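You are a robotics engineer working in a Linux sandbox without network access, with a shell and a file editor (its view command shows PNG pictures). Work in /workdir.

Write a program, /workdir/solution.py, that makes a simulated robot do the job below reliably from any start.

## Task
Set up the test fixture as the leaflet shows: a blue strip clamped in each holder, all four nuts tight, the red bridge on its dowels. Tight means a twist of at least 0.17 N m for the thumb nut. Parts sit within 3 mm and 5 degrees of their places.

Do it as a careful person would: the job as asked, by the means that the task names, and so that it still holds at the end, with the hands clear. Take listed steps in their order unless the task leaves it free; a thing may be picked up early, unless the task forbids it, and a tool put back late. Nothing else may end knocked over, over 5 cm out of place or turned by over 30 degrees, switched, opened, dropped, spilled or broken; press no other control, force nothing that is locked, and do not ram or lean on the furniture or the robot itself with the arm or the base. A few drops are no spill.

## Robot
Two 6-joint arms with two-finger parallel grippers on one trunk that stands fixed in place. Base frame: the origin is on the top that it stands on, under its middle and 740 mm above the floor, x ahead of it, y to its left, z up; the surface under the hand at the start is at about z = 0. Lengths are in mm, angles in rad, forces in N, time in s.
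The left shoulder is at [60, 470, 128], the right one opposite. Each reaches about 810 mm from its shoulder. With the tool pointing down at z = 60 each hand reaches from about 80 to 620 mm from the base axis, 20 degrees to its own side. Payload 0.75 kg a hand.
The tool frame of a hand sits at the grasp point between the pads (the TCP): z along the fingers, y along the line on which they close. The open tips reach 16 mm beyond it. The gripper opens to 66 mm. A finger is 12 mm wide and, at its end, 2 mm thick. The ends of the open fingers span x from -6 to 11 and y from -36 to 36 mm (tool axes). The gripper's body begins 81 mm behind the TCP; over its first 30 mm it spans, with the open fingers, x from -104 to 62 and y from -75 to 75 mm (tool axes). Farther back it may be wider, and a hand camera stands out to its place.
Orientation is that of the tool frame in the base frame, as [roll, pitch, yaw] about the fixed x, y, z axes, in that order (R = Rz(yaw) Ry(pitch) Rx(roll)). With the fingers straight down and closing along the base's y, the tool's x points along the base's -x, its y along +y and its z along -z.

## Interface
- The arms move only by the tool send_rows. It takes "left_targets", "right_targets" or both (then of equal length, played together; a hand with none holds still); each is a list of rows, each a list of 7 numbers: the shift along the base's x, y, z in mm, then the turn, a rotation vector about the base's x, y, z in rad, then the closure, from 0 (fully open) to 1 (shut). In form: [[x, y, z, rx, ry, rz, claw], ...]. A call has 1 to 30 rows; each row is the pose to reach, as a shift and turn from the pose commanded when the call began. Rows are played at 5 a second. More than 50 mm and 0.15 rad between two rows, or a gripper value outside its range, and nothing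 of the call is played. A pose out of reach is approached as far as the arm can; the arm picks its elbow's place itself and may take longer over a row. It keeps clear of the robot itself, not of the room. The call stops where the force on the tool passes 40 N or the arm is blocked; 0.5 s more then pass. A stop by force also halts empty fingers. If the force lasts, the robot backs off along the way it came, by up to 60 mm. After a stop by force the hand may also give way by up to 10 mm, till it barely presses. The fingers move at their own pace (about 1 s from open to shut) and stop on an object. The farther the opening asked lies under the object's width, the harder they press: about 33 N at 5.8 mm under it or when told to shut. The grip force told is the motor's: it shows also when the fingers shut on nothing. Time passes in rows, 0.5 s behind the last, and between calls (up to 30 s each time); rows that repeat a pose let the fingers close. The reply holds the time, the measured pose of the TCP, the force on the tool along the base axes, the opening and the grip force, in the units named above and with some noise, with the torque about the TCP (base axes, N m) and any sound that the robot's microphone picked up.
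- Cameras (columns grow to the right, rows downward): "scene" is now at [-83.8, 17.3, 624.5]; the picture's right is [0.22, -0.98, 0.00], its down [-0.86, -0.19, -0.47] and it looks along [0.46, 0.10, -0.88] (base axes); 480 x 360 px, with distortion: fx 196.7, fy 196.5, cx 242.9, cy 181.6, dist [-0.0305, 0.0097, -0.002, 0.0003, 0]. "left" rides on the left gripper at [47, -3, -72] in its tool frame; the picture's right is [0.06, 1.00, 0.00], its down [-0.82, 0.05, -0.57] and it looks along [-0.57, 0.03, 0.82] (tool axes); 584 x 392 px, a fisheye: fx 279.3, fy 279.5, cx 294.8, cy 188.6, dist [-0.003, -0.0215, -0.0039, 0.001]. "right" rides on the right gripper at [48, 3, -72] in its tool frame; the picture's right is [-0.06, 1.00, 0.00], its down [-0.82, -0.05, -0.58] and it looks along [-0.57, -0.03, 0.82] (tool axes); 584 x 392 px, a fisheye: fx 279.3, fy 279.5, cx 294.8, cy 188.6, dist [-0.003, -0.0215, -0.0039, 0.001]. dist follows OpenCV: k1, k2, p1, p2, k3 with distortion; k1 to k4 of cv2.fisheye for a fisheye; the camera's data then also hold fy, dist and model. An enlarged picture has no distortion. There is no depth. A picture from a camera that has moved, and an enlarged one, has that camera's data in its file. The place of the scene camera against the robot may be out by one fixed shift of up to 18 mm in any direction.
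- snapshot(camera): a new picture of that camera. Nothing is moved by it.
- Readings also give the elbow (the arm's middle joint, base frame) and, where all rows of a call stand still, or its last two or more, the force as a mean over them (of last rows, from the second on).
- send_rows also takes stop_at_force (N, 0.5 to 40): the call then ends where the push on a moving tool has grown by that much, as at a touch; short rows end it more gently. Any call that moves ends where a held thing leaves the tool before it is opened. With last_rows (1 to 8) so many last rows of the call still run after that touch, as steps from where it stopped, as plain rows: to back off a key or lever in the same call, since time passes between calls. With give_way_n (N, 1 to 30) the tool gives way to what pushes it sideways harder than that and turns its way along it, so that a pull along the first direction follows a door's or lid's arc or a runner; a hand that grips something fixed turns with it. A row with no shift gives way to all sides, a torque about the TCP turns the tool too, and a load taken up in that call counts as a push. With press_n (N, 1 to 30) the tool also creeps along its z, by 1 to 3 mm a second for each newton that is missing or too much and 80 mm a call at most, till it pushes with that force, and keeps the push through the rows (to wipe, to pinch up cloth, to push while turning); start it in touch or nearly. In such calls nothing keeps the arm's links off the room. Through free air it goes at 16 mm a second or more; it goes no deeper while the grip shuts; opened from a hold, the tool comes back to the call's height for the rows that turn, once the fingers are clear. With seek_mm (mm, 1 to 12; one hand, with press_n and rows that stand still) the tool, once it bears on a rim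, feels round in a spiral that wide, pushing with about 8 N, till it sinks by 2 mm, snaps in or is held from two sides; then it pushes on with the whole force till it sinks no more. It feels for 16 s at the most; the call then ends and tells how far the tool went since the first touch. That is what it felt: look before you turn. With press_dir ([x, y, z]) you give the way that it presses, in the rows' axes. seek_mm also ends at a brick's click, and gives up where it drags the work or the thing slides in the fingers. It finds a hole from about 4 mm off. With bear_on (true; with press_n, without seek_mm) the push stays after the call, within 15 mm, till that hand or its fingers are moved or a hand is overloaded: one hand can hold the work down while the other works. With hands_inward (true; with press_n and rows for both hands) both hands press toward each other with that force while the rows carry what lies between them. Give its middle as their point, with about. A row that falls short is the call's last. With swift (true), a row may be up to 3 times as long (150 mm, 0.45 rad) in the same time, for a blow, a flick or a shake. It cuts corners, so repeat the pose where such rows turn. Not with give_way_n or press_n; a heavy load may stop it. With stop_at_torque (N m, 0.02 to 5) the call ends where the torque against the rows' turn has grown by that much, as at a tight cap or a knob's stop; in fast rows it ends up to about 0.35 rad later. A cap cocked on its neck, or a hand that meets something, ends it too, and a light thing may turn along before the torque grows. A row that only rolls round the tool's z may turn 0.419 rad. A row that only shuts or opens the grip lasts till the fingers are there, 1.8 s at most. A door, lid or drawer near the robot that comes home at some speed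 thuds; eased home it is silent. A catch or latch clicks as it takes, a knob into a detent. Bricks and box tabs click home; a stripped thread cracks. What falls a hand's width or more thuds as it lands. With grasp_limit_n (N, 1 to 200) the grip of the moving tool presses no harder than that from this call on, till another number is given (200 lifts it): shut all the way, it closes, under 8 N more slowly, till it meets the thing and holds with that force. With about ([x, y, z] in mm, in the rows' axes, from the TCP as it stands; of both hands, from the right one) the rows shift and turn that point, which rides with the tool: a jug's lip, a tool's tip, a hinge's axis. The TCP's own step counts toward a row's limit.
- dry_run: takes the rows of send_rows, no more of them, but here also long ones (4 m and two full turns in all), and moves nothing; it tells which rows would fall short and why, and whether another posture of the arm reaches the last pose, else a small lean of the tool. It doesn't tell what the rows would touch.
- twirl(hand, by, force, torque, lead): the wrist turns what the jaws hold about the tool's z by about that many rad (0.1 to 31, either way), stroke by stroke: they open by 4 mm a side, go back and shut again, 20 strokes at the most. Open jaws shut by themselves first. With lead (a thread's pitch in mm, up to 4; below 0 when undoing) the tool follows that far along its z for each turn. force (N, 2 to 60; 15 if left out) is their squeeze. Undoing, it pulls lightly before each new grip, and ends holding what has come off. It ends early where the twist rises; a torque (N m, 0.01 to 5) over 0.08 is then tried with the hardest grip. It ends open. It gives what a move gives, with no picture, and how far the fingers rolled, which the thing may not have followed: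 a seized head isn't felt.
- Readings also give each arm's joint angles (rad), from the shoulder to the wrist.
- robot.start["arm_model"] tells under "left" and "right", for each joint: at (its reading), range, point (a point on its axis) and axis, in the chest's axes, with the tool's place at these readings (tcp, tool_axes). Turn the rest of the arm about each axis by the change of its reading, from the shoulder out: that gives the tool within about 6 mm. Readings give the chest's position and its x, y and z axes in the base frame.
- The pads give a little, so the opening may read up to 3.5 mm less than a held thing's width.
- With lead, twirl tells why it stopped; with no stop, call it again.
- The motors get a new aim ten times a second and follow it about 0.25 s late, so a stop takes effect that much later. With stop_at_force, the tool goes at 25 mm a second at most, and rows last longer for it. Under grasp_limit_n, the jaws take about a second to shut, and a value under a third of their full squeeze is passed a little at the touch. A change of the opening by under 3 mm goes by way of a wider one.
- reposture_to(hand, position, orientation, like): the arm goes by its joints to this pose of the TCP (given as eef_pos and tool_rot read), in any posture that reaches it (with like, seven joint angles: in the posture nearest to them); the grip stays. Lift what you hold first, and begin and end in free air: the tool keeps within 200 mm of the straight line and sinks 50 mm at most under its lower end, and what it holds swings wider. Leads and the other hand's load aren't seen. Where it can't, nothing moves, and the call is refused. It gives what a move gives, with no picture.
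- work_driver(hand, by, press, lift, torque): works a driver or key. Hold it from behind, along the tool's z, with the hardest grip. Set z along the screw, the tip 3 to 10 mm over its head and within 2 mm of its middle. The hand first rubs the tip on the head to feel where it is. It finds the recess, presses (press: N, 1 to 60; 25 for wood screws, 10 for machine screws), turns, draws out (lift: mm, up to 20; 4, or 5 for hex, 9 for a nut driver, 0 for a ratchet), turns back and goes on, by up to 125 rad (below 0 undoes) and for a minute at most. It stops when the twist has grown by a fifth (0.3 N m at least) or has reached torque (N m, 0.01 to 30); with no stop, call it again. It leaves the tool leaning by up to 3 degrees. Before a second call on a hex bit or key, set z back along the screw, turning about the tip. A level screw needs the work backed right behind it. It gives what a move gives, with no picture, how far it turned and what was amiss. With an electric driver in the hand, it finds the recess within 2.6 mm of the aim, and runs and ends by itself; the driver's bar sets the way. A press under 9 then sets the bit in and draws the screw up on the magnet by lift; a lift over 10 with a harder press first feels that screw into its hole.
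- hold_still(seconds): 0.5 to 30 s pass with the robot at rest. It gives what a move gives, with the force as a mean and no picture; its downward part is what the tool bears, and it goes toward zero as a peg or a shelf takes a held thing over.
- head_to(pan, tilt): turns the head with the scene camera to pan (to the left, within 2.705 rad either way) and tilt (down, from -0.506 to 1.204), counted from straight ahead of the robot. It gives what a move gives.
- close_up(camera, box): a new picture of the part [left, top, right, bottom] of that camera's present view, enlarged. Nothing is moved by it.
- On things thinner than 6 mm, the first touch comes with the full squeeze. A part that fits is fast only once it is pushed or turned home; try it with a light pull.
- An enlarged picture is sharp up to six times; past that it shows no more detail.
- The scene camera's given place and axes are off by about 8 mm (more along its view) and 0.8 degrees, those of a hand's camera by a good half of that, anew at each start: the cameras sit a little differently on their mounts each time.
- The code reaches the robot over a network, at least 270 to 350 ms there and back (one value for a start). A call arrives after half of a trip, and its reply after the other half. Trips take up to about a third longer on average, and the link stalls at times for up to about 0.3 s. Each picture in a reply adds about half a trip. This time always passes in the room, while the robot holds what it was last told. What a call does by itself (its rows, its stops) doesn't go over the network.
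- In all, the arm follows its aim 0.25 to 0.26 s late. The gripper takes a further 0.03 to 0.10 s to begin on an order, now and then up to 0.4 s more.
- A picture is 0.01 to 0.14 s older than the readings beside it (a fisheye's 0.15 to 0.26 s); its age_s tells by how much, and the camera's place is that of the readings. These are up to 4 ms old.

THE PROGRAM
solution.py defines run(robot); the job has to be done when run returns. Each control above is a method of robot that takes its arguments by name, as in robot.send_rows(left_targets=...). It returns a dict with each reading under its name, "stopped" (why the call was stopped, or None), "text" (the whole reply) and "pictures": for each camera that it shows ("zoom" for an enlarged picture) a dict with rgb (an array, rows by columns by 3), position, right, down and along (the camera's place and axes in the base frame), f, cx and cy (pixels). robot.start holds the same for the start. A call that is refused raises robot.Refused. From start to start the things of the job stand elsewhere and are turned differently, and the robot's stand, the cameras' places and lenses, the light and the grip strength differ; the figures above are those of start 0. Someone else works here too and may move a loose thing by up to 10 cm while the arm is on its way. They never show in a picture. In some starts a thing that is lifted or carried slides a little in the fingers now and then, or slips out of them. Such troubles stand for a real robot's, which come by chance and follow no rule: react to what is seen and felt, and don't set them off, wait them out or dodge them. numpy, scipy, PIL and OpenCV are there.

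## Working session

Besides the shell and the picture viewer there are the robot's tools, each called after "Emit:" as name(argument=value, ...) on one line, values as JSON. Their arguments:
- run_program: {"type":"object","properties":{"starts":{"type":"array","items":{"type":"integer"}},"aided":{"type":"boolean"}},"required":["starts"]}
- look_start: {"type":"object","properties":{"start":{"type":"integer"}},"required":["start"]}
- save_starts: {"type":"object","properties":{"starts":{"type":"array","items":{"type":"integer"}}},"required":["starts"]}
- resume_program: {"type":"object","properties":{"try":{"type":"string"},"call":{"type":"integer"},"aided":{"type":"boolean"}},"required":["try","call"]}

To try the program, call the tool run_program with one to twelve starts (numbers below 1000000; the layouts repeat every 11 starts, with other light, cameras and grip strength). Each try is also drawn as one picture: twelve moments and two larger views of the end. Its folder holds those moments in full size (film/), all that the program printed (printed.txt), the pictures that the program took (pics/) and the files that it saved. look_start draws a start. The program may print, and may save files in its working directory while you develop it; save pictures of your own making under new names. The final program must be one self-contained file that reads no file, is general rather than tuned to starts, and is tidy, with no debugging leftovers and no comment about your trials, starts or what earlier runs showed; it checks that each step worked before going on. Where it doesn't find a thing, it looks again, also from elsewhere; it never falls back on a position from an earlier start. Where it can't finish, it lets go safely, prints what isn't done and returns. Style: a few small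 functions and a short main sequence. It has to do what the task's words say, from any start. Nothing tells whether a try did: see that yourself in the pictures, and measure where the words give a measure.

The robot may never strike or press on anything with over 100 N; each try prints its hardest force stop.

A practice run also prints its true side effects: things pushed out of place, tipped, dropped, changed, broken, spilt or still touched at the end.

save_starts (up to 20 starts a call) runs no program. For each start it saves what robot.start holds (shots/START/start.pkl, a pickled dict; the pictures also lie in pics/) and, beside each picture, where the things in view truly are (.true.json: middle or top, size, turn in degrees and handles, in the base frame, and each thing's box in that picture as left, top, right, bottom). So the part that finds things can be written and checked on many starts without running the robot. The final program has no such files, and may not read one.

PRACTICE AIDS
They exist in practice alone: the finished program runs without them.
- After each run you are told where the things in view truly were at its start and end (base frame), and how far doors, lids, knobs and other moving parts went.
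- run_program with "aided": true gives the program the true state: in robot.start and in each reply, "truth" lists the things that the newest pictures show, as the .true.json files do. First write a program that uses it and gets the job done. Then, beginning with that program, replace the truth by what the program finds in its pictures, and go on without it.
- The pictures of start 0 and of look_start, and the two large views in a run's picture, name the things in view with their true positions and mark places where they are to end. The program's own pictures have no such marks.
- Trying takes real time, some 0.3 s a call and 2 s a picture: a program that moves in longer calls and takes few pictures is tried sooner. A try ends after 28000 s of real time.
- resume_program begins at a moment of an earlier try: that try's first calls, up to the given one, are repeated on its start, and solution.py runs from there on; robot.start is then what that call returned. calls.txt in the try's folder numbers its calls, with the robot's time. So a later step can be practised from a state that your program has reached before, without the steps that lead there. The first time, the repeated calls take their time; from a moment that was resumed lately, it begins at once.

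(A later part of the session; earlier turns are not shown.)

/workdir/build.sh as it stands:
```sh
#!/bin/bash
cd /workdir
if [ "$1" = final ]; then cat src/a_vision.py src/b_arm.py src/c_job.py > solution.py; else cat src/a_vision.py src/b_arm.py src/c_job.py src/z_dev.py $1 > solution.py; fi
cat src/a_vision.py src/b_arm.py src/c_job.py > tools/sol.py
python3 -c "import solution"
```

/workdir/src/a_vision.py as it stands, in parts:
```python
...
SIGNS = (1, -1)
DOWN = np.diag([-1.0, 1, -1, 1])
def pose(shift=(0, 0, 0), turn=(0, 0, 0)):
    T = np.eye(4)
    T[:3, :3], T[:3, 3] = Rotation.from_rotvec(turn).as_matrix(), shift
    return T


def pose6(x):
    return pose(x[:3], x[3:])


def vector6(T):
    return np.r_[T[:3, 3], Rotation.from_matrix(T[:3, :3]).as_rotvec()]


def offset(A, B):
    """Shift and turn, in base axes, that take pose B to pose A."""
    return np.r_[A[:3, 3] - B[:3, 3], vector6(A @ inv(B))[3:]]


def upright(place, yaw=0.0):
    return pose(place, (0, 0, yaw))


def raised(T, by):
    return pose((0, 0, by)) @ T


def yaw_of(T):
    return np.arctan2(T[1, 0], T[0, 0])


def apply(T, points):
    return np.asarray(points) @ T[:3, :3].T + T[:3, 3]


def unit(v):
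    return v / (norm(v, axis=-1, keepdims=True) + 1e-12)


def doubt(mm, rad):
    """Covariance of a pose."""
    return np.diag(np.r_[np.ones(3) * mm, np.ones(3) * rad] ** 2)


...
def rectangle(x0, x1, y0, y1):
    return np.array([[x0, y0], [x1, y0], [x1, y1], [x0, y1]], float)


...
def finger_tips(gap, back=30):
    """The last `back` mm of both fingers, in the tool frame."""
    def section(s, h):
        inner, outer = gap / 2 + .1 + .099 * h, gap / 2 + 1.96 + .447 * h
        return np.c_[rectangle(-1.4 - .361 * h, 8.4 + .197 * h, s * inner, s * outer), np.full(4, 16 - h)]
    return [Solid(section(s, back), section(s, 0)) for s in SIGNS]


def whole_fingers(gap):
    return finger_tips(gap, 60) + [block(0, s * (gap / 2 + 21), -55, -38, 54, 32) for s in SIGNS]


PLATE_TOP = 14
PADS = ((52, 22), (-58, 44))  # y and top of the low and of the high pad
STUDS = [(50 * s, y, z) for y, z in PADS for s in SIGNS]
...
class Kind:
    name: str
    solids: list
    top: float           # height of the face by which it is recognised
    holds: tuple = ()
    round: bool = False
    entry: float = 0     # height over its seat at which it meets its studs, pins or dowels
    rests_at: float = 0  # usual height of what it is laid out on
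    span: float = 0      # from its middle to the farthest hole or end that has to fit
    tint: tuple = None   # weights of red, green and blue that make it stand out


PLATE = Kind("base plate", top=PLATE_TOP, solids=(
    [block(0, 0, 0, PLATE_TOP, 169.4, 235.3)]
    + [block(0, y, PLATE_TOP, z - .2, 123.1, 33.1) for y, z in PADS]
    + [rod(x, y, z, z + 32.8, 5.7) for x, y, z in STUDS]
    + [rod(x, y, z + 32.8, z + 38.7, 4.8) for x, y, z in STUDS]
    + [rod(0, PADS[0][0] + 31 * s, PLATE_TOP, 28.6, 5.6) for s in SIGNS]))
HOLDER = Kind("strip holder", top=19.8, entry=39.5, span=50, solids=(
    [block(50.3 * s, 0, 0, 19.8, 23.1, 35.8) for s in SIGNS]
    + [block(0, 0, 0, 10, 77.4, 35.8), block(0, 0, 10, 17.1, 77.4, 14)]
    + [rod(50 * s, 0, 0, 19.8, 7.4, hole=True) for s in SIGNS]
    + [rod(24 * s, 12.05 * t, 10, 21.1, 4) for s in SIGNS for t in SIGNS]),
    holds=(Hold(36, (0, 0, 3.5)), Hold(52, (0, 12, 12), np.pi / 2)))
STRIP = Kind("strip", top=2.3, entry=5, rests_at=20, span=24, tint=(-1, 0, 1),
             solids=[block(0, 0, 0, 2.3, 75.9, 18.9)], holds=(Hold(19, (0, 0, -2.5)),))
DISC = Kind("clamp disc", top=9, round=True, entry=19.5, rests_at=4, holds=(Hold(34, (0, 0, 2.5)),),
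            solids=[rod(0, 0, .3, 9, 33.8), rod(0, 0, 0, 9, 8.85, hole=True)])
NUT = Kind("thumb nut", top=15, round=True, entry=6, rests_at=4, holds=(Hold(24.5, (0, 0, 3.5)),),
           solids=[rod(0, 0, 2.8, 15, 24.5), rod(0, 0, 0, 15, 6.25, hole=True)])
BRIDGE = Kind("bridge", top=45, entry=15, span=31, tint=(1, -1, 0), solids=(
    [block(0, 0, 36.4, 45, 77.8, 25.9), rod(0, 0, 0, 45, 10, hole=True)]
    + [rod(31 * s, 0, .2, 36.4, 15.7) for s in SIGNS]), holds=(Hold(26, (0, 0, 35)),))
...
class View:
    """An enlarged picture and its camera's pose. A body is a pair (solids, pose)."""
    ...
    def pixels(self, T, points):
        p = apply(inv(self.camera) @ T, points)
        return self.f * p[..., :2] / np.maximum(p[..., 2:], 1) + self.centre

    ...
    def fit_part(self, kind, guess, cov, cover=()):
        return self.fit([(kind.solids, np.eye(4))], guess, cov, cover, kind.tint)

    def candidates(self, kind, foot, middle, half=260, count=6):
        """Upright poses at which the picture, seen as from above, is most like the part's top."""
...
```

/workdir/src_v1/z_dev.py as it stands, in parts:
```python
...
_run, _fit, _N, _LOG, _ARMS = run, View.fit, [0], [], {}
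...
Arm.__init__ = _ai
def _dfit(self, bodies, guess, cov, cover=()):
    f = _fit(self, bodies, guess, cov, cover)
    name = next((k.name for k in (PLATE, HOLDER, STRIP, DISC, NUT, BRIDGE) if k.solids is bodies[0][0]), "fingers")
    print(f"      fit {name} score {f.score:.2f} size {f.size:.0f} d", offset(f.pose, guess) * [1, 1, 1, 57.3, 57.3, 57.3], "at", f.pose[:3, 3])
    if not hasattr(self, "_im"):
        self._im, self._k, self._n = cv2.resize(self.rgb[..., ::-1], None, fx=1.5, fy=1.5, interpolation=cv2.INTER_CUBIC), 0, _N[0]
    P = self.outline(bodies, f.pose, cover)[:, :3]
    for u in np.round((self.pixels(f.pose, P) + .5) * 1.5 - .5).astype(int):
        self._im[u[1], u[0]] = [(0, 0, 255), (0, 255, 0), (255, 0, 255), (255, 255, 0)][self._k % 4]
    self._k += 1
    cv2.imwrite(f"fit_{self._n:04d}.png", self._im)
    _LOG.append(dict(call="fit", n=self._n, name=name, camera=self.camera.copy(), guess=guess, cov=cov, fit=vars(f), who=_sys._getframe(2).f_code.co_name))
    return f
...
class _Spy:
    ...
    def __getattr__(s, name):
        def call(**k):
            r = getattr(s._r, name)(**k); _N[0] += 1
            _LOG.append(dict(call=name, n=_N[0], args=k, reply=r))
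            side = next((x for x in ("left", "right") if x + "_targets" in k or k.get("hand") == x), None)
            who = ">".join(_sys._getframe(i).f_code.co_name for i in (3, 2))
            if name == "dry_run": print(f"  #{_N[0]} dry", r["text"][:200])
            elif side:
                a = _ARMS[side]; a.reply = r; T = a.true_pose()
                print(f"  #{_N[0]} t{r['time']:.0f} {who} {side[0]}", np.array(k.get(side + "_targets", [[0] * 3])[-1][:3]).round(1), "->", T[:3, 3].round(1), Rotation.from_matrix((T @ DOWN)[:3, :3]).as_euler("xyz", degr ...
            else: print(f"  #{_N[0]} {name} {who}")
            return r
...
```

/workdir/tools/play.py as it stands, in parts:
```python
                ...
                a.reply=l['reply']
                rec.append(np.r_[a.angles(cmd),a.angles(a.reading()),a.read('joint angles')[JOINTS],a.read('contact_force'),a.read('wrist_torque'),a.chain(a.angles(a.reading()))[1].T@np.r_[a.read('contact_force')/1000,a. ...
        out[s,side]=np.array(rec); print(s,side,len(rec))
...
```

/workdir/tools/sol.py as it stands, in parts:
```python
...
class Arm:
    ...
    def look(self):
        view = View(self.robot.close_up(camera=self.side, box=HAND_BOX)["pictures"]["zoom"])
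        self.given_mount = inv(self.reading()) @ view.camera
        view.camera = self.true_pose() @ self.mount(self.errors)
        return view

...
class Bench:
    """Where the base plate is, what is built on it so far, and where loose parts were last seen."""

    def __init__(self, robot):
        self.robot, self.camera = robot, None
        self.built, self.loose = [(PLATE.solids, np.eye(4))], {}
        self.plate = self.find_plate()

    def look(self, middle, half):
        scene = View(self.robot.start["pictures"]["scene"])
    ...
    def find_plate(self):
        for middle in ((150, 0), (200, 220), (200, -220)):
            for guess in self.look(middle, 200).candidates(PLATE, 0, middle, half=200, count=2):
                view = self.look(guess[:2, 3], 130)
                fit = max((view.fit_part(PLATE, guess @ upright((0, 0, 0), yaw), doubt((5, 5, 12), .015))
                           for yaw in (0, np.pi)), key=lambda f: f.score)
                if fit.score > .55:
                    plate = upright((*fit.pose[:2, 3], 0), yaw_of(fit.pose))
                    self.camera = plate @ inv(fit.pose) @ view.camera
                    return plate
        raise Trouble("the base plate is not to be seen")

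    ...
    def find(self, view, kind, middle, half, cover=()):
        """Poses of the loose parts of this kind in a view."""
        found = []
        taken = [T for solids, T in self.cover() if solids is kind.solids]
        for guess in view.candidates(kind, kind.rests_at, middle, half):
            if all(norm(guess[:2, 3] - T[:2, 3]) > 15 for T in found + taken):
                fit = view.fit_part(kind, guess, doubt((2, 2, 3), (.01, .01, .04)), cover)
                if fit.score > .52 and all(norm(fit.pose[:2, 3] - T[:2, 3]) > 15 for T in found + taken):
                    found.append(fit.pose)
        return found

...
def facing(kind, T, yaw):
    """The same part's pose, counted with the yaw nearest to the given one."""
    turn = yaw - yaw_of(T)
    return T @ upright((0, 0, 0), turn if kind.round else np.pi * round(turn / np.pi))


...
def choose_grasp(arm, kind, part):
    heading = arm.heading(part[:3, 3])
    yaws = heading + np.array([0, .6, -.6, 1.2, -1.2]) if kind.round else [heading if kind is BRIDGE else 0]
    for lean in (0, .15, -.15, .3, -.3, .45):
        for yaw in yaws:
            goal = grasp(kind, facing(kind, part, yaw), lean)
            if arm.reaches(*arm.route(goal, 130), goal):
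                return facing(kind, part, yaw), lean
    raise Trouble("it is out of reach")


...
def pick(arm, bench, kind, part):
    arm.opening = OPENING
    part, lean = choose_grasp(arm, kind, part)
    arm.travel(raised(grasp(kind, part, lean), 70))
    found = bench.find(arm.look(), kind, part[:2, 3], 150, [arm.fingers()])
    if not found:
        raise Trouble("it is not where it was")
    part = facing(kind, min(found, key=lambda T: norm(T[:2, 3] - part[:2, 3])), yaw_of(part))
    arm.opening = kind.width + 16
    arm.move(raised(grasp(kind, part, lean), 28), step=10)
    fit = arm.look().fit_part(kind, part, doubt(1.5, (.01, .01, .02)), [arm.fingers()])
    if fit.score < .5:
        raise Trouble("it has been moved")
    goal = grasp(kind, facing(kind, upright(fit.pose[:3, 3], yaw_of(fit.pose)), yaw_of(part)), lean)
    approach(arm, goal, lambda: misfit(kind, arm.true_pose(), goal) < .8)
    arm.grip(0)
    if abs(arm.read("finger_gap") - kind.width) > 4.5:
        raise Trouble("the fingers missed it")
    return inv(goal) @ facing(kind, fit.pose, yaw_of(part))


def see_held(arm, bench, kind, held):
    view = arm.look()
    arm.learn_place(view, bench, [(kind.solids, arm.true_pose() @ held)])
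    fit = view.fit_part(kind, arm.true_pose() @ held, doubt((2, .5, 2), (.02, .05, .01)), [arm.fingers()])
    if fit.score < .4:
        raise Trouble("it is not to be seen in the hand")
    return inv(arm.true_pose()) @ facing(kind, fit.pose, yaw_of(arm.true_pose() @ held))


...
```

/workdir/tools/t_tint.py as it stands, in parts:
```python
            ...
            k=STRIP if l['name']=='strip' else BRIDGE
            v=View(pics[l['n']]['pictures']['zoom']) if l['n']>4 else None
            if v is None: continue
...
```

```bash
cd /workdir && python3 - <<'E'
s=open('src/a_vision.py').read()
s=s.replace('''make it stand out
''','''make it stand out
    least: float = .5    # score from which a fit is believed
''')
s=s.replace("tint=(-1, 0, 1),\n","tint=(-1, 0, 1), least=.78,\n").replace("tint=(1, -1, 0), solids","tint=(1, -1, 0), least=.6, solids")
open('src/a_vision.py','w').write(s)
E
cat > src/b_arm.py <<'E'


# ---------------------------------------------------------------- the arms

JOINTS = [0, 1, 3, 4, 5, 6]
OPENING = 66
FINGERTIP = 16  # beyond the tool's origin
WRIST = (0, 0, -200)
HAND_BOX = [110, 0, 480, 260]


class Trouble(Exception):
    """A step did not work."""


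class Arm:
    """One arm, moved in true poses: it learns by how much its readings and its camera's mount are off."""

    def __init__(self, robot, side):
        self.robot, self.side, self.sign = robot, side, 1 if side == "left" else -1
        self.reply, self.opening = robot.start, OPENING
        model, chest = robot.start["arm_model"][side], robot.start["chest position"]
        self.zero, self.axes = np.array(model["at"])[JOINTS], unit(np.array(model["axis"])[JOINTS])
        self.points = np.array(model["point"])[JOINTS] + chest
        self.tool = pose(np.add(model["tcp"], chest), Rotation.from_matrix(model["tool_axes"]).inv().as_rotvec())
        self.roll_axis = self.reading()[:3, 2]  # as commanded, that is without the sag
        self.given_mount = None
        self.errors = np.zeros(15)  # of the six joints, the camera's mount and the place of the base
        self.cov = np.diag(np.repeat([.007, .04, 4, .008, 16, 1], [3, 3, 3, 3, 2, 1]) ** 2)

    def read(self, name):
        return np.array(self.reply[f"{self.side}_{name}"])

    def reading(self):
        return pose(self.read("eef_pos"), Rotation.from_euler("xyz", self.read("tool_rot")).as_rotvec())

    def chain(self, angles):
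        """The tool's pose and its Jacobian."""
        T, axes, points = np.eye(4), [], []
        for axis, point, turn in zip(self.axes, self.points, angles - self.zero):
            axes.append(T[:3, :3] @ axis)
            points.append(apply(T, point))
            T = T @ pose(point, axis * turn) @ pose(-point)
        T = T @ self.tool
        return T, np.c_[np.cross(axes, T[:3, 3] - points), axes].T

    def correction(self, angles, errors):
        """What takes a pose as read to the true one."""
        return pose(errors[12:]) @ self.chain(angles + errors[:6])[0] @ inv(self.chain(angles)[0])

    def true_pose(self, errors=None):
        errors = self.errors if errors is None else errors
        return self.correction(self.read("joint angles")[JOINTS], errors) @ self.reading()

    def reading_for(self, goal):
        angles = self.read("joint angles")[JOINTS]
        for _ in range(25):
            now, J = self.chain(angles + self.errors[:6])
            step = solve(J, offset(goal, pose(self.errors[12:]) @ now))
            angles = angles + step * .3 / max(.3, abs(step).max())
        return inv(self.correction(angles, self.errors)) @ goal

    def heading(self, T):
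        """The yaw with an unturned wrist."""
        return np.arctan2(T[1, 3] - self.points[1, 1], T[0, 3] - self.points[1, 0])

    def stretch(self, T):
        return norm(apply(T, WRIST) - self.points[1])

    # Seeing

    def mount(self, errors):
        return self.given_mount @ pose6(errors[6:12])

    def fingers(self):
        return whole_fingers(self.read("finger_gap")), self.true_pose()

    def look(self):
        self.reply = self.robot.close_up(camera=self.side, box=HAND_BOX)
        view = View(self.reply["pictures"]["zoom"])
        self.given_mount = inv(self.reading()) @ view.camera
        view.camera = self.true_pose() @ self.mount(self.errors)
        return view

    def learn(self, view, bodies, predict, cover):
        """A Kalman step from bodies whose pose before the camera should be predict(errors)."""
        self.cov[:6, :6] += np.diag(np.repeat([.0007, .0015], 3) ** 2)
        expected = predict(self.errors)
        H = np.stack([vector6(inv(expected) @ predict(self.errors + d)) / 1e-5 for d in np.eye(15) * 1e-5], 1)
        spread = H @ self.cov @ H.T
        fit = view.fit(bodies, view.camera @ expected, 1.5 * spread + doubt(.7, .003), cover)
        if fit.score < .33:
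            return False
        gain = self.cov @ H.T @ inv(spread + 4 * fit.cov)
        self.errors = self.errors + gain @ vector6(inv(view.camera @ expected) @ fit.pose)
        self.cov = self.cov - gain @ (spread + 4 * fit.cov) @ gain.T
        view.camera = self.true_pose() @ self.mount(self.errors)
        return True

    def learn_mount(self, view):
        return self.learn(view, [(finger_tips(OPENING), np.eye(4))], lambda errors: inv(self.mount(errors)), ())

    def learn_place(self, view, bench, cover=()):
        def plate(errors):
            return inv(self.true_pose(errors) @ self.mount(errors)) @ bench.plate
        return self.learn(view, bench.built, plate, [self.fingers(), *cover])

    # Moving

    def rows_to(self, goal, step):
        """Rows along a straight line; the yaw never passes through facing away from the bench's middle."""
        inward = upright((0, 0, 0), -self.sign * np.pi / 2)
        start, end = self.reading(), self.reading_for(goal)
        a, b = (Rotation.from_matrix((inward.T @ T @ DOWN)[:3, :3]).as_euler("xyz") for T in (start, end))
        shift = end[:3, 3] - start[:3, 3]
        count = int(min(28, max(norm(shift) / step, norm(b - a) / .13))) + 1
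        rows = []
        for share in np.arange(1, count + 1) / count:
            turned = inward @ pose(turn=Rotation.from_euler("xyz", a + share * (b - a)).as_rotvec()) @ DOWN
            rows.append([*(share * shift), *offset(turned, start)[3:]])
        return rows

    def targets(self, rows):
        claw = 1 - self.opening / OPENING
        return {f"{self.side}_targets": [[float(v) for v in (*row, claw)] for row in rows]}

    def send(self, rows, **options):
        self.reply = self.robot.send_rows(**self.targets([*rows, rows[-1]]), **options)
        self.roll_axis = apply(pose(turn=rows[-1][3:]), self.roll_axis)
        if self.reply["stopped"] or "out of reach" in self.reply["text"]:
            raise Trouble(self.reply["stopped"] or "the hand does not get there")

    def move(self, goal, step=25):
        self.send(self.rows_to(goal, step))

    def reposture(self, goal):
        """Commands a pose outright, so that the roll axis is known exactly."""
        aim = self.reading_for(goal)
        self.reply = self.robot.reposture_to(
            hand=self.side, position=aim[:3, 3].tolist(), like=self.read("joint angles").tolist(),
            orientation=Rotation.from_matrix(aim[:3, :3]).as_euler("xyz").tolist())
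        self.roll_axis = aim[:3, 2]

    def sway(self, dx, dy, down=0, yaw=0):
        """A row that takes the fingertips sideways by the wrist alone, as it sticks less than the elbow."""
        lever = -self.reading()[:3, :3] @ WRIST
        tilt = np.array([dy, -dx, 0]) / (FINGERTIP - lever[2])
        return np.r_[np.cross(tilt, lever) - (0, 0, down), tilt + (0, 0, yaw)]

    def grip(self, opening, **options):
        self.opening = opening
        self.send([np.zeros(6)], **options)

    def roll(self, by):
        count = int(abs(by) / .35) + 1
        self.send([(0, 0, 0, *(self.roll_axis * by * (k + 1) / count)) for k in range(count)])

    def reaches(self, goal):
        if self.stretch(goal) > 540:
            return False
        rows = [self.rows_to(T, 50)[-1] for T in (*self.route(goal, 130), raised(goal, -15))]
        return "short" not in self.robot.dry_run(**self.targets(rows))["text"]

    def rise(self, height):
        for _ in range(3):
            now = self.true_pose()
            if now[2, 3] < height - 8:
                self.move(raised(now, height - now[2, 3] + 8), step=15)

    def route(self, goal, height):
        """Waypoints over the fixture and round the camera's mast."""
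        a, b = (raised(T, max(0, height - T[2, 3])) for T in (self.true_pose(), goal))
        ahead = [pose((140 - T[0, 3], 0, 0)) @ T for T in (a, b) if T[0, 3] < 50 and abs(T[1, 3]) < 220]
        return [*ahead, b] if norm(a[:2, 3] - b[:2, 3]) > 40 else [b]

    def travel(self, goal, height=130):
        self.rise(height)
        for waypoint in self.route(goal, height):
            self.move(waypoint)
        if goal[2, 3] < height:
            self.move(goal, step=12)

    def park(self):
        self.travel(upright((260, 400 * self.sign, 220), -.4 * self.sign) @ DOWN)
E
cat > src/c_job.py <<'E'


# ---------------------------------------------------------------- the bench

class Bench:
    """Where the base plate is, what is built on it so far, and where loose parts were last seen."""

    def __init__(self, robot):
        self.robot, self.camera = robot, None
        self.arms, self.at_work = [Arm(robot, side) for side in ("right", "left")], None
        self.built, self.loose = [(PLATE.solids, np.eye(4))], {}
        self.plate = self.find_plate()

    def look(self, middle, half):
        scene = View(self.robot.start["pictures"]["scene"])
        corners = scene.pixels(np.eye(4), np.c_[rectangle(-half, half, -half, half) + middle[:2], np.zeros(4)])
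        corners = corners.clip(0, np.array(scene.rgb.shape[1::-1]) - 1)
        box = np.r_[corners.min(0), corners.max(0)].tolist()
        view = View(self.robot.close_up(camera="scene", box=box)["pictures"]["zoom"])
        if self.camera is not None:
            view.camera = self.camera
        return view

    def find_plate(self):
        for middle in ((150, 0), (200, 220), (200, -220)):
            for guess in self.look(middle, 200).candidates(PLATE, 0, middle, half=200, count=2):
                view = self.look(guess[:2, 3], 130)
                fit = max((view.fit_part(PLATE, guess @ upright((0, 0, 0), yaw), doubt((5, 5, 12), .015))
                           for yaw in (0, np.pi)), key=lambda f: f.score)
                if fit.score > .55:
                    plate = upright((*fit.pose[:2, 3], 0), yaw_of(fit.pose))
                    self.camera = plate @ inv(fit.pose) @ view.camera
                    return plate
        raise Trouble("the base plate is not to be seen")

    def cover(self):
        return [(solids, self.plate @ B) for solids, B in self.built]

    def find(self, view, kind, middle, half, cover=()):
        """Poses of the loose parts of this kind in a view."""
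        found = []
        taken = [T for solids, T in self.cover() if solids is kind.solids]
        for guess in view.candidates(kind, kind.rests_at, middle, half):
            if all(apart(guess, T) > 18 for T in found + taken):
                fit = view.fit_part(kind, guess, doubt((2, 2, 3), (.01, .01, .04)), cover)
                if fit.score > kind.least and all(apart(fit.pose, T) > 18 for T in found + taken):
                    found.append(fit.pose)
        return found

    def survey(self, kinds):
        self.clear()
        middles = [(120, 250 * s) for s in SIGNS]
        views = [self.look(middle, 210) for middle in middles]
        for kind in kinds:
            self.loose[kind] = [T for view, m in zip(views, middles) for T in self.find(view, kind, m, 250)]

    def next_part(self, kind, seat):
        if not self.loose[kind]:
            self.survey([kind])
        if not self.loose[kind]:
            raise Trouble("it is not to be seen")
        self.loose[kind].sort(key=lambda T: apart(T, seat))
        return self.loose[kind].pop(0)

    def clear(self):
        if self.at_work:
            self.at_work.park()
        self.at_work = None

    def arm_for(self, T):
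        """The arm on that side of the plate, calibrated, with the other one out of its way."""
        arm = self.arms[int(T[1, 3] > self.plate[1, 3])]
        if arm is not self.at_work:
            self.clear()
        self.at_work = arm
        if not arm.errors.any():
            self.calibrate(arm)
        return arm

    def calibrate(self, arm):
        for shift, yaw in (((45, 50, 175), .7), ((60, 40, 160), 2.2), ((25, 30, 150), 0)):
            arm.travel(upright(self.plate[:3, 3] + np.multiply(shift, (1, arm.sign, 1)), -yaw * arm.sign) @ DOWN)
            view = arm.look()
            arm.learn_mount(view)
            arm.learn_place(view, self)


# ---------------------------------------------------------------- the steps

def apart(A, B):
    return norm(A[:2, 3] - B[:2, 3])


def misfit(kind, T, goal):
    """How far the part's holes or ends are from those of the goal at the most: sideways, and in height."""
    ends = [(kind.span * s, 0, 0) for s in SIGNS]
    errors = apply(T, ends) - apply(goal, ends)
    return norm(errors[:, :2], axis=1).max(), abs(errors[:, 2]).max()


def facing(kind, T, yaw):
    """The same part's pose, counted with the yaw nearest to the given one."""
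    turn = yaw - yaw_of(T)
    return T @ upright((0, 0, 0), turn if kind.round else np.pi * round(turn / np.pi))


@dataclass
class Grasp:
    kind: Kind
    width: float
    held: np.ndarray    # the part's pose in the tool frame
    source: np.ndarray
    seat: np.ndarray


def choose_grasp(arm, kind, part, seat):
    """The least leaning grasp that the arm can take both where the part lies and at its seat."""
    def reachable(T):
        heading = arm.heading(T)
        yaws = heading + arm.sign * np.array([0, .6, -.6, 1.2]) if kind.round else [heading / 2]
        turned = (facing(kind, T, yaw - hold.yaw) for yaw in yaws)
        return next((P for P in turned if arm.reaches(P @ hand)), None)

    for lean in (0, -.15, .15, -.25, .25, -.35, .35, -.5, .5):
        for hold in kind.holds:
            tips = raised(upright(hold.place, hold.yaw), 4 * abs(lean))
            hand = tips @ pose(turn=(0, lean, 0)) @ DOWN @ pose((-3, 0, -FINGERTIP))
            arm.grip(min(hold.width + 14, 60))
            if (end := reachable(seat)) is not None and (start := reachable(part)) is not None:
                return Grasp(kind, hold.width, inv(hand), start, end)
    raise Trouble("it is out of reach")


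def step_down(arm, held, goal, down, gain=.8):
    """Goes down by so much and steers what is held towards the goal. Returns its height over the goal."""
    dx, dy, _, _, _, yaw = gain * offset(goal, arm.true_pose() @ held)
    arm.send([arm.sway(*np.clip((dx, dy), -3, 3), down, np.clip(yaw, -.1, .1)) * share for share in (.5, 1)])
    return (arm.true_pose() @ held - goal)[2, 3]


def come_down(arm, kind, held, goal):
    """Comes onto the goal from above only, so that the big joints never have to turn back."""
    over = (arm.true_pose() @ held - goal)[2, 3]
    for _ in range(14):
        if over < 1 and misfit(kind, arm.true_pose() @ held, goal)[0] < .6:
            break
        over = step_down(arm, held, goal, np.clip(.8 * over, 0, 6))


def pick(arm, bench, grasp):
    kind, hand = grasp.kind, inv(grasp.held)
    arm.travel(raised(grasp.source @ hand, 70))
    for height in (30, 12):
        found = bench.find(arm.look(), kind, grasp.source[:2, 3], 100, [arm.fingers()])
        found = [facing(kind, T, yaw_of(grasp.source)) for T in found if apart(T, grasp.source) < 25]
        if not found:
            raise Trouble("it is not where it was")
        grasp.source = upright(found[0][:3, 3], yaw_of(found[0]))
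        arm.move(raised(grasp.source @ hand, height), step=10)
    come_down(arm, kind, grasp.held, grasp.source)
    arm.grip(0)
    if abs(arm.read("finger_gap") - grasp.width) > 4.5:
        raise Trouble("the fingers missed it")


def see_held(arm, bench, grasp):
    view = arm.look()
    arm.learn_place(view, bench, [(grasp.kind.solids, arm.true_pose() @ grasp.held)])
    guess = arm.true_pose() @ grasp.held
    fit = view.fit_part(grasp.kind, guess, doubt(2, .03), [arm.fingers()])
    if fit.score < grasp.kind.least:
        raise Trouble("it is not to be seen in the hand")
    grasp.held = inv(arm.true_pose()) @ facing(grasp.kind, fit.pose, yaw_of(guess))


def lower(arm, grasp, goal, steer_above):
    """Lowers the part until it bears on something. Returns its height over the goal."""
    heights = [np.inf] * 6
    while len(heights) < 36 and heights[-1] > -5:
        heights.append(step_down(arm, grasp.held, goal, 3, gain=.6 * (heights[-1] > steer_above)))
        push = arm.read("contact_force")[2]
        print("   ", offset(arm.true_pose() @ grasp.held, goal) * [1, 1, 1, 57, 57, 57], push)
        if push > 18 or (push > 8 and heights[-3] - heights[-1] < 1) or heights[-7] - heights[-1] < 1.5:
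            break
    return heights[-1]


def wiggle(arm):
    """Feels round in a spiral, out and in again."""
    turns = np.linspace(0, 1, 28)
    arm.send([arm.sway(z.real, z.imag) for z in 4.5 * np.sin(np.pi * turns) * np.exp(6j * np.pi * turns)])


def place(arm, bench, grasp):
    kind, seat = grasp.kind, grasp.seat
    hand_height = (seat @ inv(grasp.held) - seat)[2, 3]
    arm.travel(raised(seat @ inv(grasp.held), kind.entry + 30), height=112 + hand_height)
    see_held(arm, bench, grasp)
    arm.move(raised(seat @ inv(grasp.held), kind.entry + 14), step=6)
    come_down(arm, kind, grasp.held, raised(seat, kind.entry + 6))
    see_held(arm, bench, grasp)
    come_down(arm, kind, grasp.held, raised(seat, kind.entry + 2))
    over = lower(arm, grasp, seat, kind.entry - 3)
    if over > 1.2:
        wiggle(arm)
        over = lower(arm, grasp, seat, np.inf)
    if over > 3.5:
        raise Trouble("it does not go down on its seat")


def release(arm, width):
    arm.grip(min(width + 14, 60))
    arm.move(raised(arm.true_pose(), 55), step=8)


def check_seat(arm, bench, kind, seat):
    view = arm.look()
    arm.learn_place(view, bench, [(kind.solids, seat)])
    fit = view.fit_part(kind, seat, doubt(2, .03), [arm.fingers(), *bench.cover()])
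    sideways, height = misfit(kind, fit.pose, seat)
    print("seated", kind.name, offset(fit.pose, seat) * [1, 1, 1, 57, 57, 57], round(fit.score, 2))
    if fit.score < kind.least or sideways > 2.5 or height > 2:
        raise Trouble("it does not sit in its place")
    bench.built.append((kind.solids, inv(bench.plate) @ seat))


def put_back(arm, grasp):
    """Returns what is still in the hand to where it was taken from."""
    if arm.opening == 0 and abs(arm.read("finger_gap") - grasp.width) < 4.5:
        arm.travel(raised(grasp.source @ inv(grasp.held), 20), height=150)
        lower(arm, grasp, grasp.source, 0)
    release(arm, grasp.width)


def install(bench, kind, seat):
    for _ in range(3):
        part, grasp = bench.next_part(kind, seat), None
        arm = bench.arm_for(part)
        print("=====", kind.name, part[:3, 3])
        try:
            grasp = choose_grasp(arm, kind, part, seat)
            pick(arm, bench, grasp)
            place(arm, bench, grasp)
            release(arm, grasp.width)
            return check_seat(arm, bench, kind, seat)
        except Trouble as trouble:
            print("TROUBLE", trouble)
            bench.loose[kind] = []
            if grasp:
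                put_back(arm, grasp)
    raise Trouble("no try worked")


NUT_RUN = 5  # from the start of the thread to the disc
STROKE = 2.7


def tighten(bench, seat):
    arm, held = bench.arm_for(seat), inv(pose((0, 0, 4 + FINGERTIP)) @ DOWN)
    print("===== tighten")
    seat = upright(seat[:3, 3], STROKE / 2 - .5 * arm.sign)
    arm.opening = 36
    arm.travel(raised(seat @ inv(held), 75))
    arm.reposture(raised(seat @ inv(held), 70))
    arm.move(raised(seat @ inv(held), 25), step=10)
    arm.learn_place(arm.look(), bench)
    arm.move(raised(seat @ inv(held), 12), step=6)
    come_down(arm, NUT, held, seat)
    for _ in range(18):
        arm.grip(0)
        arm.send([arm.sway(0, 0, 3)])
        arm.roll(STROKE)
        twist = arm.read("wrist_torque")[2]
        print("stroke", twist, offset(arm.true_pose() @ held, seat)[:3], arm.read("joint angles"))
        arm.send([arm.sway(0, 0, -2.6)])
        arm.grip(34)
        if abs(twist) > .3:
            break
        arm.roll(-STROKE)
    release(arm, 24.5)
    bench.built = [(solids, B) for solids, B in bench.built if solids is not NUT.solids or apart(bench.plate @ B, seat) > 1]
    check_seat(arm, bench, NUT, raised(seat, -NUT_RUN))


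SEATS = ([(HOLDER, pose((0, y, z))) for y, z in PADS]
         + [(STRIP, pose((0, y, z + 17.2))) for y, z in PADS]
         + [(DISC, pose((x, y, z + 20))) for x, y, z in STUDS]
         + [(NUT, pose((x, y, z + 29 + NUT_RUN))) for x, y, z in STUDS])


def run(robot):
    bench = Bench(robot)
    bench.survey([HOLDER, STRIP, DISC, NUT, BRIDGE])
    for kind, seat in SEATS:
        install(bench, kind, bench.plate @ seat)
    for kind, seat in SEATS[:-5:-1]:
        try:
            tighten(bench, bench.plate @ seat)
        except Trouble as trouble:
            print("TROUBLE", trouble)
    install(bench, BRIDGE, bench.plate @ upright((0, PADS[0][0], PLATE_TOP), np.pi / 2))
    bench.clear()
E
python3 - <<'E'
import pickle
d=pickle.load(open('/workdir/runs/007_start2/log.pkl','rb'))
l=[l for l in d['log'] if l['call']=='close_up'][6]
print(l['reply'].keys(), l['reply']['text'], {k:v for k,v in l['reply']['pictures']['zoom'].items() if k!='rgb'})
E
```

```text
dict_keys(['stopped', 'text', '1.03 times; it has an f, cx and cy of its own', 'truth', 'pictures']) 1.03 times; it has an f, cx and cy of its own {'position': array([100.6,   7.8, 215.7]), 'right': array([ 0.0179,  0.9985, -0.0509]), 'down': array([0.7847, 0.0176, 0.6197]), 'along': array([ 0.6196, -0.0511, -0.7832]), 'f': 286.3, 'cx': 291.4, 'cy': 395.9, 'age_s': 0.208}
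```

```bash
cd /workdir && python3 - <<'E'
s=open('src/b_arm.py').read()
s=s.replace('''        self.reply = self.robot.close_up(camera=self.side, box=HAND_BOX)
        view = View(self.reply["pictures"]["zoom"])
''','''        view = View(self.robot.close_up(camera=self.side, box=HAND_BOX)["pictures"]["zoom"])
''')
open('src/b_arm.py','w').write(s)
s=open('src/z_dev.py').read()
s=s.replace("def _dfit(self, bodies, guess, cov, cover=()):\n    f = _fit(self, bodies, guess, cov, cover)","def _dfit(self, bodies, guess, cov, cover=(), tint=None):\n    f = _fit(self, bodies, guess, cov, cover, tint)")
s=s.replace('who = ">".join(_sys._getframe(i).f_code.co_name for i in (3, 2))','who = _sys._getframe(2).f_code.co_name')
open('src/z_dev.py','w').write(s)
E
./build.sh; python3 - <<'E'
import sys,pickle; sys.path.insert(0,'/workdir/tools')
from sol import *
np.set_printoptions(precision=2,suppress=True,linewidth=200)
d=pickle.load(open('/workdir/runs/007_start2/log.pkl','rb'))
class R: start=d['start']
a=Arm(R,'right'); M=[]
m0=inv(a.reading())@View(d['start']['pictures']['right']).camera
for l in d['log']:
    if l['call']=='send_rows' and 'right_targets' in l['args']: a.reply=l['reply']
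    if l['call']=='close_up' and l['args']['camera']=='right':
        now=View(l['reply']['pictures']['zoom']).camera@inv(m0)
        print(l['n'],offset(now,a.reading())*[1,1,1,57,57,57])
E
```

```text
6 [-0.09  0.41 -0.1   0.04  0.   -0.13]
8 [-0.09  0.62 -0.36  0.08  0.08 -0.06]
10 [-0.01 -0.16 -0.11  0.   -0.11 -0.06]
14 [-0.05  0.1  -0.23  0.1  -0.06 -0.02]
16 [-0.07 -0.15 -0.41  0.07 -0.04 -0.05]
24 [-0.29 -0.1  -0.4   0.08 -0.01 -0.02]
33 [-0.35  0.15 -0.18  0.15 -0.09 -0.08]
41 [-0.19  0.09 -0.42  0.07 -0.05 -0.03]
45 [-0.21  0.24 -0.12  0.09 -0.04 -0.02]
50 [-0.08  0.   -0.4   0.02 -0.05 -0.04]
52 [-0.13 -0.08 -0.29  0.05 -0.06 -0.02]
61 [ 0.08  0.09 -0.34 -0.   -0.1  -0.08]
63 [-0.06 -0.11 -0.32 -0.   -0.04 -0.02]
81 [-0.27  0.03 -0.35  0.13 -0.03 -0.07]
85 [-0.1   0.36  0.14  0.09 -0.11  0.01]
91 [-0.07  0.19 -0.52  0.09 -0.07 -0.  ]
93 [-0.26  0.06  0.13  0.06 -0.02 -0.03]
102 [-0.01 -0.12 -0.4  -0.03 -0.04  0.01]
107 [ 0.01 -0.13 -0.18  0.05 -0.09 -0.06]
114 [ 0.01 -0.01  0.07  0.08 -0.05 -0.06]
118 [ 0.06 -0.02 -0.13  0.11 -0.07 -0.02]
123 [-0.07  0.08 -0.19  0.08 -0.01 -0.01]
125 [ 0.14 -0.13 -0.35  0.11 -0.05 -0.04]
134 [-0.33  0.03 -0.42  0.04 -0.05 -0.02]
141 [ 0.1  -0.22 -0.11  0.11  0.01 -0.04]
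148 [ 0.2   0.03 -0.23  0.02 -0.07 -0.1 ]
152 [-0.03  0.32  0.13  0.07 -0.08 -0.04]
```

Emit:
run_program(starts=[5,6,2,9], aided=true)

```text
start 5: the program ran to its end; ended at 188 s after 113 calls; force stops 3, the hardest at 47 N; side effects: none; picture: runs/008_start5/film.png
truly, at the start (base frame, mm): strip holder middle [76.0, 223.0, 11.0], turned -59.0 degrees; test strip middle [270.0, 318.0, 21.0], turned -112.0 degrees; clamp disc middle [115.0, -139.0, 9.0], turned -96.0 degrees; clamp disc middle [109.0, -199.0, 9.0], turned -96.0 degrees; strip holder middle [71.0, 344.0, 11.0], turned -77.0 degrees; test strip middle [251.0, 272.0, 21.0], turned -112.0 degrees; clamp disc middle [103.0, -258.0, 9.0], turned -96.0 degrees; clamp disc middle [97.0, -318.0, 9.0], turned -96.0 degrees; shadow bridge middle [194.0, -219.0, 23.0], turned -92.0 degrees; thumb nut middle [50.0, -132.0, 12.0], turned -96.0 degrees; thumb nut middle [44.0, -192.0, 12.0], turned -96.0 degrees; thumb nut middle [38.0, -252.0, 12.0], turned -96.0 degrees; thumb nut middle [32.0, -312.0, 12.0], turned -96.0 degrees; strip carton middle [540.0, 560.0, 23.0], turned -83.0 degrees; strip rest middle [260.0, 295.0, 10.0], turned -112.0 degrees; gear carton middle [540.0, 820.0, 35.0], turned -97.0 degrees
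truly, at the end (base frame, mm): strip holder middle [130.0, 102.0, 33.0], turned -90.0 degrees; test strip middle [270.0, 318.0, 21.0], turned -112.0 degrees; clamp disc middle [115.0, -139.0, 9.0], turned -96.0 degrees; clamp disc middle [109.0, -199.0, 9.0], turned -96.0 degrees; strip holder middle [71.0, 344.0, 11.0], turned -77.0 degrees; test strip middle [251.0, 272.0, 21.0], turned -112.0 degrees; clamp disc middle [103.0, -258.0, 9.0], turned -96.0 degrees; clamp disc middle [97.0, -318.0, 9.0], turned -96.0 degrees; shadow bridge middle [194.0, -219.0, 23.0], turned -92.0 degrees; thumb nut middle [50.0, -132.0, 12.0], turned -96.0 degrees; thumb nut middle [44.0, -192.0, 12.0], turned -96.0 degrees; thumb nut middle [38.0, -252.0, 12.0], turned -96.0 degrees; thumb nut middle [32.0, -312.0, 12.0], turned -96.0 degrees; strip rest middle [260.0, 295.0, 10.0], turned -112.0 degrees; leaflet middle [371.0, -47.0, 133.0], turned -96.0 degrees; clamp tray middle [74.0, -225.0, 5.0], turned -96.0 degrees

start 6: the program ran to its end; ended at 250 s after 212 calls; force stops 0; side effects: none; picture: runs/008_start6/film.png
truly, at the start (base frame, mm): strip holder middle [-6.0, 250.0, 11.0], turned -98.0 degrees; test strip middle [213.0, 339.0, 21.0], turned -102.0 degrees; clamp disc middle [81.0, -144.0, 9.0], turned -93.0 degrees; clamp disc middle [77.0, -204.0, 9.0], turned -93.0 degrees; strip holder middle [36.0, 353.0, 11.0], turned -82.0 degrees; test strip middle [202.0, 290.0, 21.0], turned -102.0 degrees; clamp disc middle [74.0, -264.0, 9.0], turned -93.0 degrees; clamp disc middle [71.0, -323.0, 9.0], turned -93.0 degrees; shadow bridge middle [197.0, -170.0, 23.0], turned -61.0 degrees; thumb nut middle [15.0, -140.0, 12.0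], turned -93.0 degrees; thumb nut middle [11.0, -200.0, 12.0], turned -93.0 degrees; thumb nut middle [8.0, -260.0, 12.0], turned -93.0 degrees; thumb nut middle [5.0, -320.0, 12.0], turned -93.0 degrees; strip carton middle [540.0, 560.0, 23.0], turned -83.0 degrees; strip rest middle [207.0, 314.0, 10.0], turned -102.0 degrees; gear carton middle [540.0, 820.0, 35.0], turned -97.0 degrees
truly, at the end (base frame, mm): strip holder middle [130.0, 102.0, 33.0], turned -90.0 degrees; test strip middle [213.0, 339.0, 21.0], turned -102.0 degrees; clamp disc middle [81.0, -144.0, 9.0], turned -93.0 degrees; clamp disc middle [77.0, -204.0, 9.0], turned -93.0 degrees; strip holder middle [36.0, 353.0, 11.0], turned -82.0 degrees; test strip middle [202.0, 290.0, 21.0], turned -102.0 degrees; clamp disc middle [74.0, -264.0, 9.0], turned -93.0 degrees; clamp disc middle [71.0, -323.0, 9.0], turned -93.0 degrees; shadow bridge middle [197.0, -170.0, 23.0], turned -61.0 degrees; thumb nut middle [15.0, -140.0, 12.0], turned -93.0 degrees; thumb nut middle [11.0, -200.0, 12.0], turned -93.0 degrees; thumb nut middle [8.0, -260.0, 12.0], turned -93.0 degrees; thumb nut middle [5.0, -320.0, 12.0], turned -93.0 degrees; strip rest middle [207.0, 314.0, 10.0], turned -102.0 degrees; strip carton middle [540.0, 560.0, 23.0], turned -83.0 degrees; leaflet middle [462.0, 50.0, 133.0], turned -95.0 degrees

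start 2: the program ran to its end; ended at 236 s after 135 calls; force stops 3, the hardest at 47 N; side effects: none; picture: runs/008_start2/film.png
truly, at the start (base frame, mm): strip holder middle [178.0, -186.0, 11.0], turned 89.0 degrees; test strip middle [30.0, -234.0, 21.0], turned 113.0 degrees; clamp disc middle [186.0, 206.0, 9.0], turned 84.0 degrees; clamp disc middle [192.0, 265.0, 9.0], turned 84.0 degrees; strip holder middle [261.0, -269.0, 11.0], turned 86.0 degrees; test strip middle [10.0, -188.0, 21.0], turned 113.0 degrees; clamp disc middle [198.0, 325.0, 9.0], turned 84.0 degrees; clamp disc middle [205.0, 385.0, 9.0], turned 84.0 degrees; shadow bridge middle [-36.0, 119.0, 23.0], turned 71.0 degrees; thumb nut middle [251.0, 199.0, 12.0], turned 84.0 degrees; thumb nut middle [258.0, 258.0, 12.0], turned 84.0 degrees; thumb nut middle [264.0, 318.0, 12.0], turned 84.0 degrees; thumb nut middle [270.0, 378.0, 12.0], turned 84.0 degrees; clamp tray middle [227.0, 292.0, 5.0], turned 84.0 degrees
truly, at the end (base frame, mm): strip holder middle [121.0, -52.0, 33.0], turned 90.0 degrees; test strip middle [30.0, -234.0, 21.0], turned 113.0 degrees; clamp disc middle [186.0, 206.0, 9.0], turned 84.0 degrees; clamp disc middle [192.0, 265.0, 9.0], turned 84.0 degrees; strip holder middle [263.0, -267.0, 11.0], turned 85.0 degrees; test strip middle [10.0, -188.0, 21.0], turned 113.0 degrees; clamp disc middle [198.0, 325.0, 9.0], turned 84.0 degrees; clamp disc middle [205.0, 385.0, 9.0], turned 84.0 degrees; shadow bridge middle [-36.0, 119.0, 23.0], turned 71.0 degrees; thumb nut middle [251.0, 199.0, 12.0], turned 84.0 degrees; thumb nut middle [258.0, 258.0, 12.0], turned 84.0 degrees; thumb nut middle [264.0, 318.0, 12.0],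 turned 84.0 degrees; thumb nut middle [270.0, 378.0, 12.0], turned 84.0 degrees; strip rest middle [20.0, -211.0, 10.0], turned 113.0 degrees; clamp tray middle [227.0, 292.0, 5.0], turned 84.0 degrees

start 9: the program ran to its end; ended at 647 s after 413 calls; force stops 1, the hardest at 47 N; side effects: none; picture: runs/008_start9/film.png
truly, at the start (base frame, mm): strip holder middle [15.0, 227.0, 11.0], turned -105.0 degrees; test strip middle [174.0, 298.0, 21.0], turned -97.0 degrees; clamp disc middle [78.0, -170.0, 9.0], turned -97.0 degrees; clamp disc middle [71.0, -230.0, 9.0], turned -97.0 degrees; strip holder middle [9.0, 316.0, 11.0], turned -93.0 degrees; test strip middle [168.0, 248.0, 21.0], turned -97.0 degrees; clamp disc middle [64.0, -289.0, 9.0], turned -97.0 degrees; clamp disc middle [57.0, -349.0, 9.0], turned -97.0 degrees; shadow bridge middle [167.0, -151.0, 23.0], turned -81.0 degrees; thumb nut middle [13.0, -162.0, 12.0], turned -97.0 degrees; thumb nut middle [6.0, -222.0, 12.0], turned -97.0 degrees; thumb nut middle [-2.0, -282.0, 12.0], turned -97.0 degrees; thumb nut middle [-9.0, -341.0, 12.0], turned -97.0 degrees; strip carton middle [540.0, 560.0, 23.0], turned -83.0 degrees; leaflet middle [430.0, 155.0, 133.0], turned -95.0 degrees; strip rest middle [171.0, 273.0, 10.0], turned -97.0 degrees
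truly, at the end (base frame, mm): strip holder middle [131.0, 103.0, 33.0], turned -90.0 degrees; test strip middle [130.0, -7.0, 62.0], turned -90.0 degrees; clamp disc middle [180.0, 102.0, 46.0], turned -105.0 degrees; clamp disc middle [80.0, 103.0, 46.0], turned -95.0 degrees; strip holder middle [131.0, -7.0, 55.0], turned -90.0 degrees; test strip middle [131.0, 102.0, 40.0], turned -90.0 degrees; clamp disc middle [180.0, -7.0, 68.0], turned -109.0 degrees; clamp disc middle [56.0, -342.0, 9.0], turned -101.0 degrees; shadow bridge middle [167.0, -151.0, 23.0], turned -81.0 degrees; thumb nut middle [13.0, -163.0, 12.0], turned -97.0 degrees; thumb nut middle [6.0, -222.0, 12.0], turned -97.0 degrees; thumb nut middle [-1.0, -282.0, 12.0], turned -97.0 degrees; thumb nut middle [-8.0, -341.0, 12.0], turned -97.0 degrees; strip rest middle [171.0, 273.0, 10.0], turned -97.0 degrees; leaflet middle [430.0, 155.0, 133.0], turned -95.0 degrees; clamp tray middle [36.0, -256.0, 5.0], turned -97.0 degrees
```

```bash
cd /workdir && for s in 5 6 2 9; do echo == $s; grep -E "=====|TROUBLE|seated|Trouble|Error" runs/008_start$s/printed.txt | cut -c1-150; done; for s in 5 2 9; do echo == $s; grep -B3 -m1 "TROUBLE" runs/008_start$s/printed.txt | cut -c1-260; done
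```

```text
== 5
===== strip holder [ 74.83 220.06  -1.67]
seated strip holder [-0.67  0.54  0.36 -0.13  0.19 -0.09] 0.68
===== strip holder [ 69.53 340.39  -0.23]
TROUBLE stopped in row 3 (left hand): the force on the tool passed its limit at 40 N (the readings are from after the stop); the commanded pose is now
===== strip holder [ 69.51 340.28  -0.14]
TROUBLE stopped in row 3 (left hand): the force on the tool passed its limit at 40 N (the readings are from after the stop); the commanded pose is now
===== strip holder [ 69.51 340.27  -0.12]
TROUBLE stopped in row 2 (left hand): the force on the tool passed its limit at 47 N (the readings are from after the stop); the commanded pose is now
    raise Trouble("no try worked")
<run_path>.Trouble: no try worked
== 6
===== strip holder [ -8.26 232.39  -0.58]
seated strip holder [-0.02 -0.03  0.37 -0.11  0.48 -0.46] 0.72
===== strip holder [ 33.72 335.22   0.02]
TROUBLE it is out of reach
===== strip holder [ 33.71 335.18   0.11]
TROUBLE it is out of reach
===== strip holder [ 33.71 335.19   0.1 ]
TROUBLE it is out of reach
    raise Trouble("no try worked")
<run_path>.Trouble: no try worked
== 2
===== strip holder [ 181.05 -194.32    0.42]
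TROUBLE stopped in row 10 (right hand): the held thing left the tool; the commanded pose is now the measured one
===== strip holder [ 177.75 -197.77    0.48]
seated strip holder [ 1.14 -0.23 -0.64 -0.18 -0.57 -0.24] 0.69
===== strip holder [ 263.64 -277.99    0.3 ]
TROUBLE stopped in row 3 (right hand): the force on the tool passed its limit at 40 N (the readings are from after the stop); the commanded pose is no
===== strip holder [ 264.01 -276.93    0.64]
TROUBLE stopped in row 3 (right hand): the force on the tool passed its limit at 47 N (the readings are from after the stop); the commanded pose is no
===== strip holder [ 264.48 -276.03    0.64]
TROUBLE stopped in row 3 (right hand): the force on the tool passed its limit at 40 N (the readings are from after the stop); the commanded pose is no
    raise Trouble("no try worked")
<run_path>.Trouble: no try worked
== 9
===== strip holder [ 24.59 226.4   -0.25]
seated strip holder [ 0.2  -0.53  0.42  0.17  0.54  0.29] 0.72
===== strip holder [ 19.   315.    -0.65]
TROUBLE stopped in row 3 (left hand): the force on the tool passed its limit at 47 N (the readings are from after the stop); the commanded pose is now
===== strip holder [ 18.96 314.89  -0.58]
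seated strip holder [1.05 1.33 0.65 0.15 0.16 0.24] 0.69
===== strip [177.6  246.78  20.19]
seated strip [ 0.43  0.08  0.56  0.   -0.23 -0.  ] 1.01
===== strip [184.12 296.35  20.21]
seated strip [ 0.29 -0.22  0.34  0.02 -0.3  -0.02] 1.02
===== clamp disc [  86.66 -171.75    4.24]
seated clamp disc [-0.34 -0.35 -0.2   0.59 -0.22  0.02] 0.68
===== clamp disc [  79.64 -231.73    4.  ]
seated clamp disc [-0.34  0.08 -0.42 -0.53  0.61  0.  ] 0.74
===== clamp disc [  72.6  -291.85    3.8 ]
seated clamp disc [-0.31 -0.35 -0.63  0.39 -0.56 -0.04] 0.73
===== clamp disc [  65.16 -351.31    4.41]
TROUBLE it is not to be seen in the hand
===== clamp disc [206.45 106.82   4.48]
TROUBLE it is not where it was
===== clamp disc [206.44 106.81   4.48]
TROUBLE it is not where it was
    raise Trouble("no try worked")
<run_path>.Trouble: no try worked
== 5
  #68 t118 move l [ -0.3   0.9 -17.7] -> [ 73.1 325.6  39.1] [ -0.1  -0.1 -76.7] F [0.1, -0.2, 4.4] gap 59.4 0.0 
  #69 t120 step_down l [-0.4 -0.4 -6. ] -> [ 72.5 325.1  32.5] [ -0.1  -0.1 -76.3] F [0.2, 0.4, 6.4] gap 59.4 0.0 
  #70 t122 step_down l [ 0.1  0.  -4.6] -> [ 72.7 324.7  32.3] [ -0.   -0.1 -75.5] F [0.4, 1.3, 2.0] gap 59.7 0.1 stopped in row 3 (left hand): the force on the tool passed its limit at 40 N (the readings are from after the stop); the commanded pose is now the
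TROUBLE stopped in row 3 (left hand): the force on the tool passed its limit at 40 N (the readings are from after the stop); the commanded pose is now the measured one
== 2
  #24 t55 step_down r [0.9 0.4 0. ] -> [ 186.8 -193.2   19.1] [ 0.   0.3 -1.4] F [-0.1, 2.0, 4.5] gap 50.2 0.1 
  #25 t57 grip r [0. 0. 0.] -> [ 186.7 -193.    18.9] [ 0.1  0.3 -1.4] F [1.7, 3.1, 7.4] gap 35.5 32.9 
  #26 t60 move r [  2.3  -0.5 120.7] -> [ 186.  -193.   115.2] [-0.7  1.  -1.4] F [0.7, 1.3, 5.1] gap 0.0 24.5 stopped in row 10 (right hand): the held thing left the tool; the commanded pose is now the measured one stopped in row 10 (right hand): the held thi
TROUBLE stopped in row 10 (right hand): the held thing left the tool; the commanded pose is now the measured one
== 9
  #72 t127 step_down l [-0.1  0.5 -6. ] -> [ 19.4 297.8  35. ] [ -0.   0. -93.] F [-0.6, 0.9, 2.6] gap 59.9 0.0 
  #73 t128 step_down l [-0.5  0.4 -5.2] -> [ 18.7 297.1  33.9] [ -0.5  -0.1 -94.3] F [3.3, 6.1, 30.7] gap 58.8 0.0 
  #74 t129 step_down l [-0.   0.9 -4.3] -> [ 18.9 296.7  34. ] [ -0.6  -0.2 -94.9] F [-0.7, -1.2, 2.5] gap 59.1 0.1 stopped in row 3 (left hand): the force on the tool passed its limit at 47 N (the readings are from after the stop); the commanded pose is now t
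TROUBLE stopped in row 3 (left hand): the force on the tool passed its limit at 47 N (the readings are from after the stop); the commanded pose is now the measured one
```

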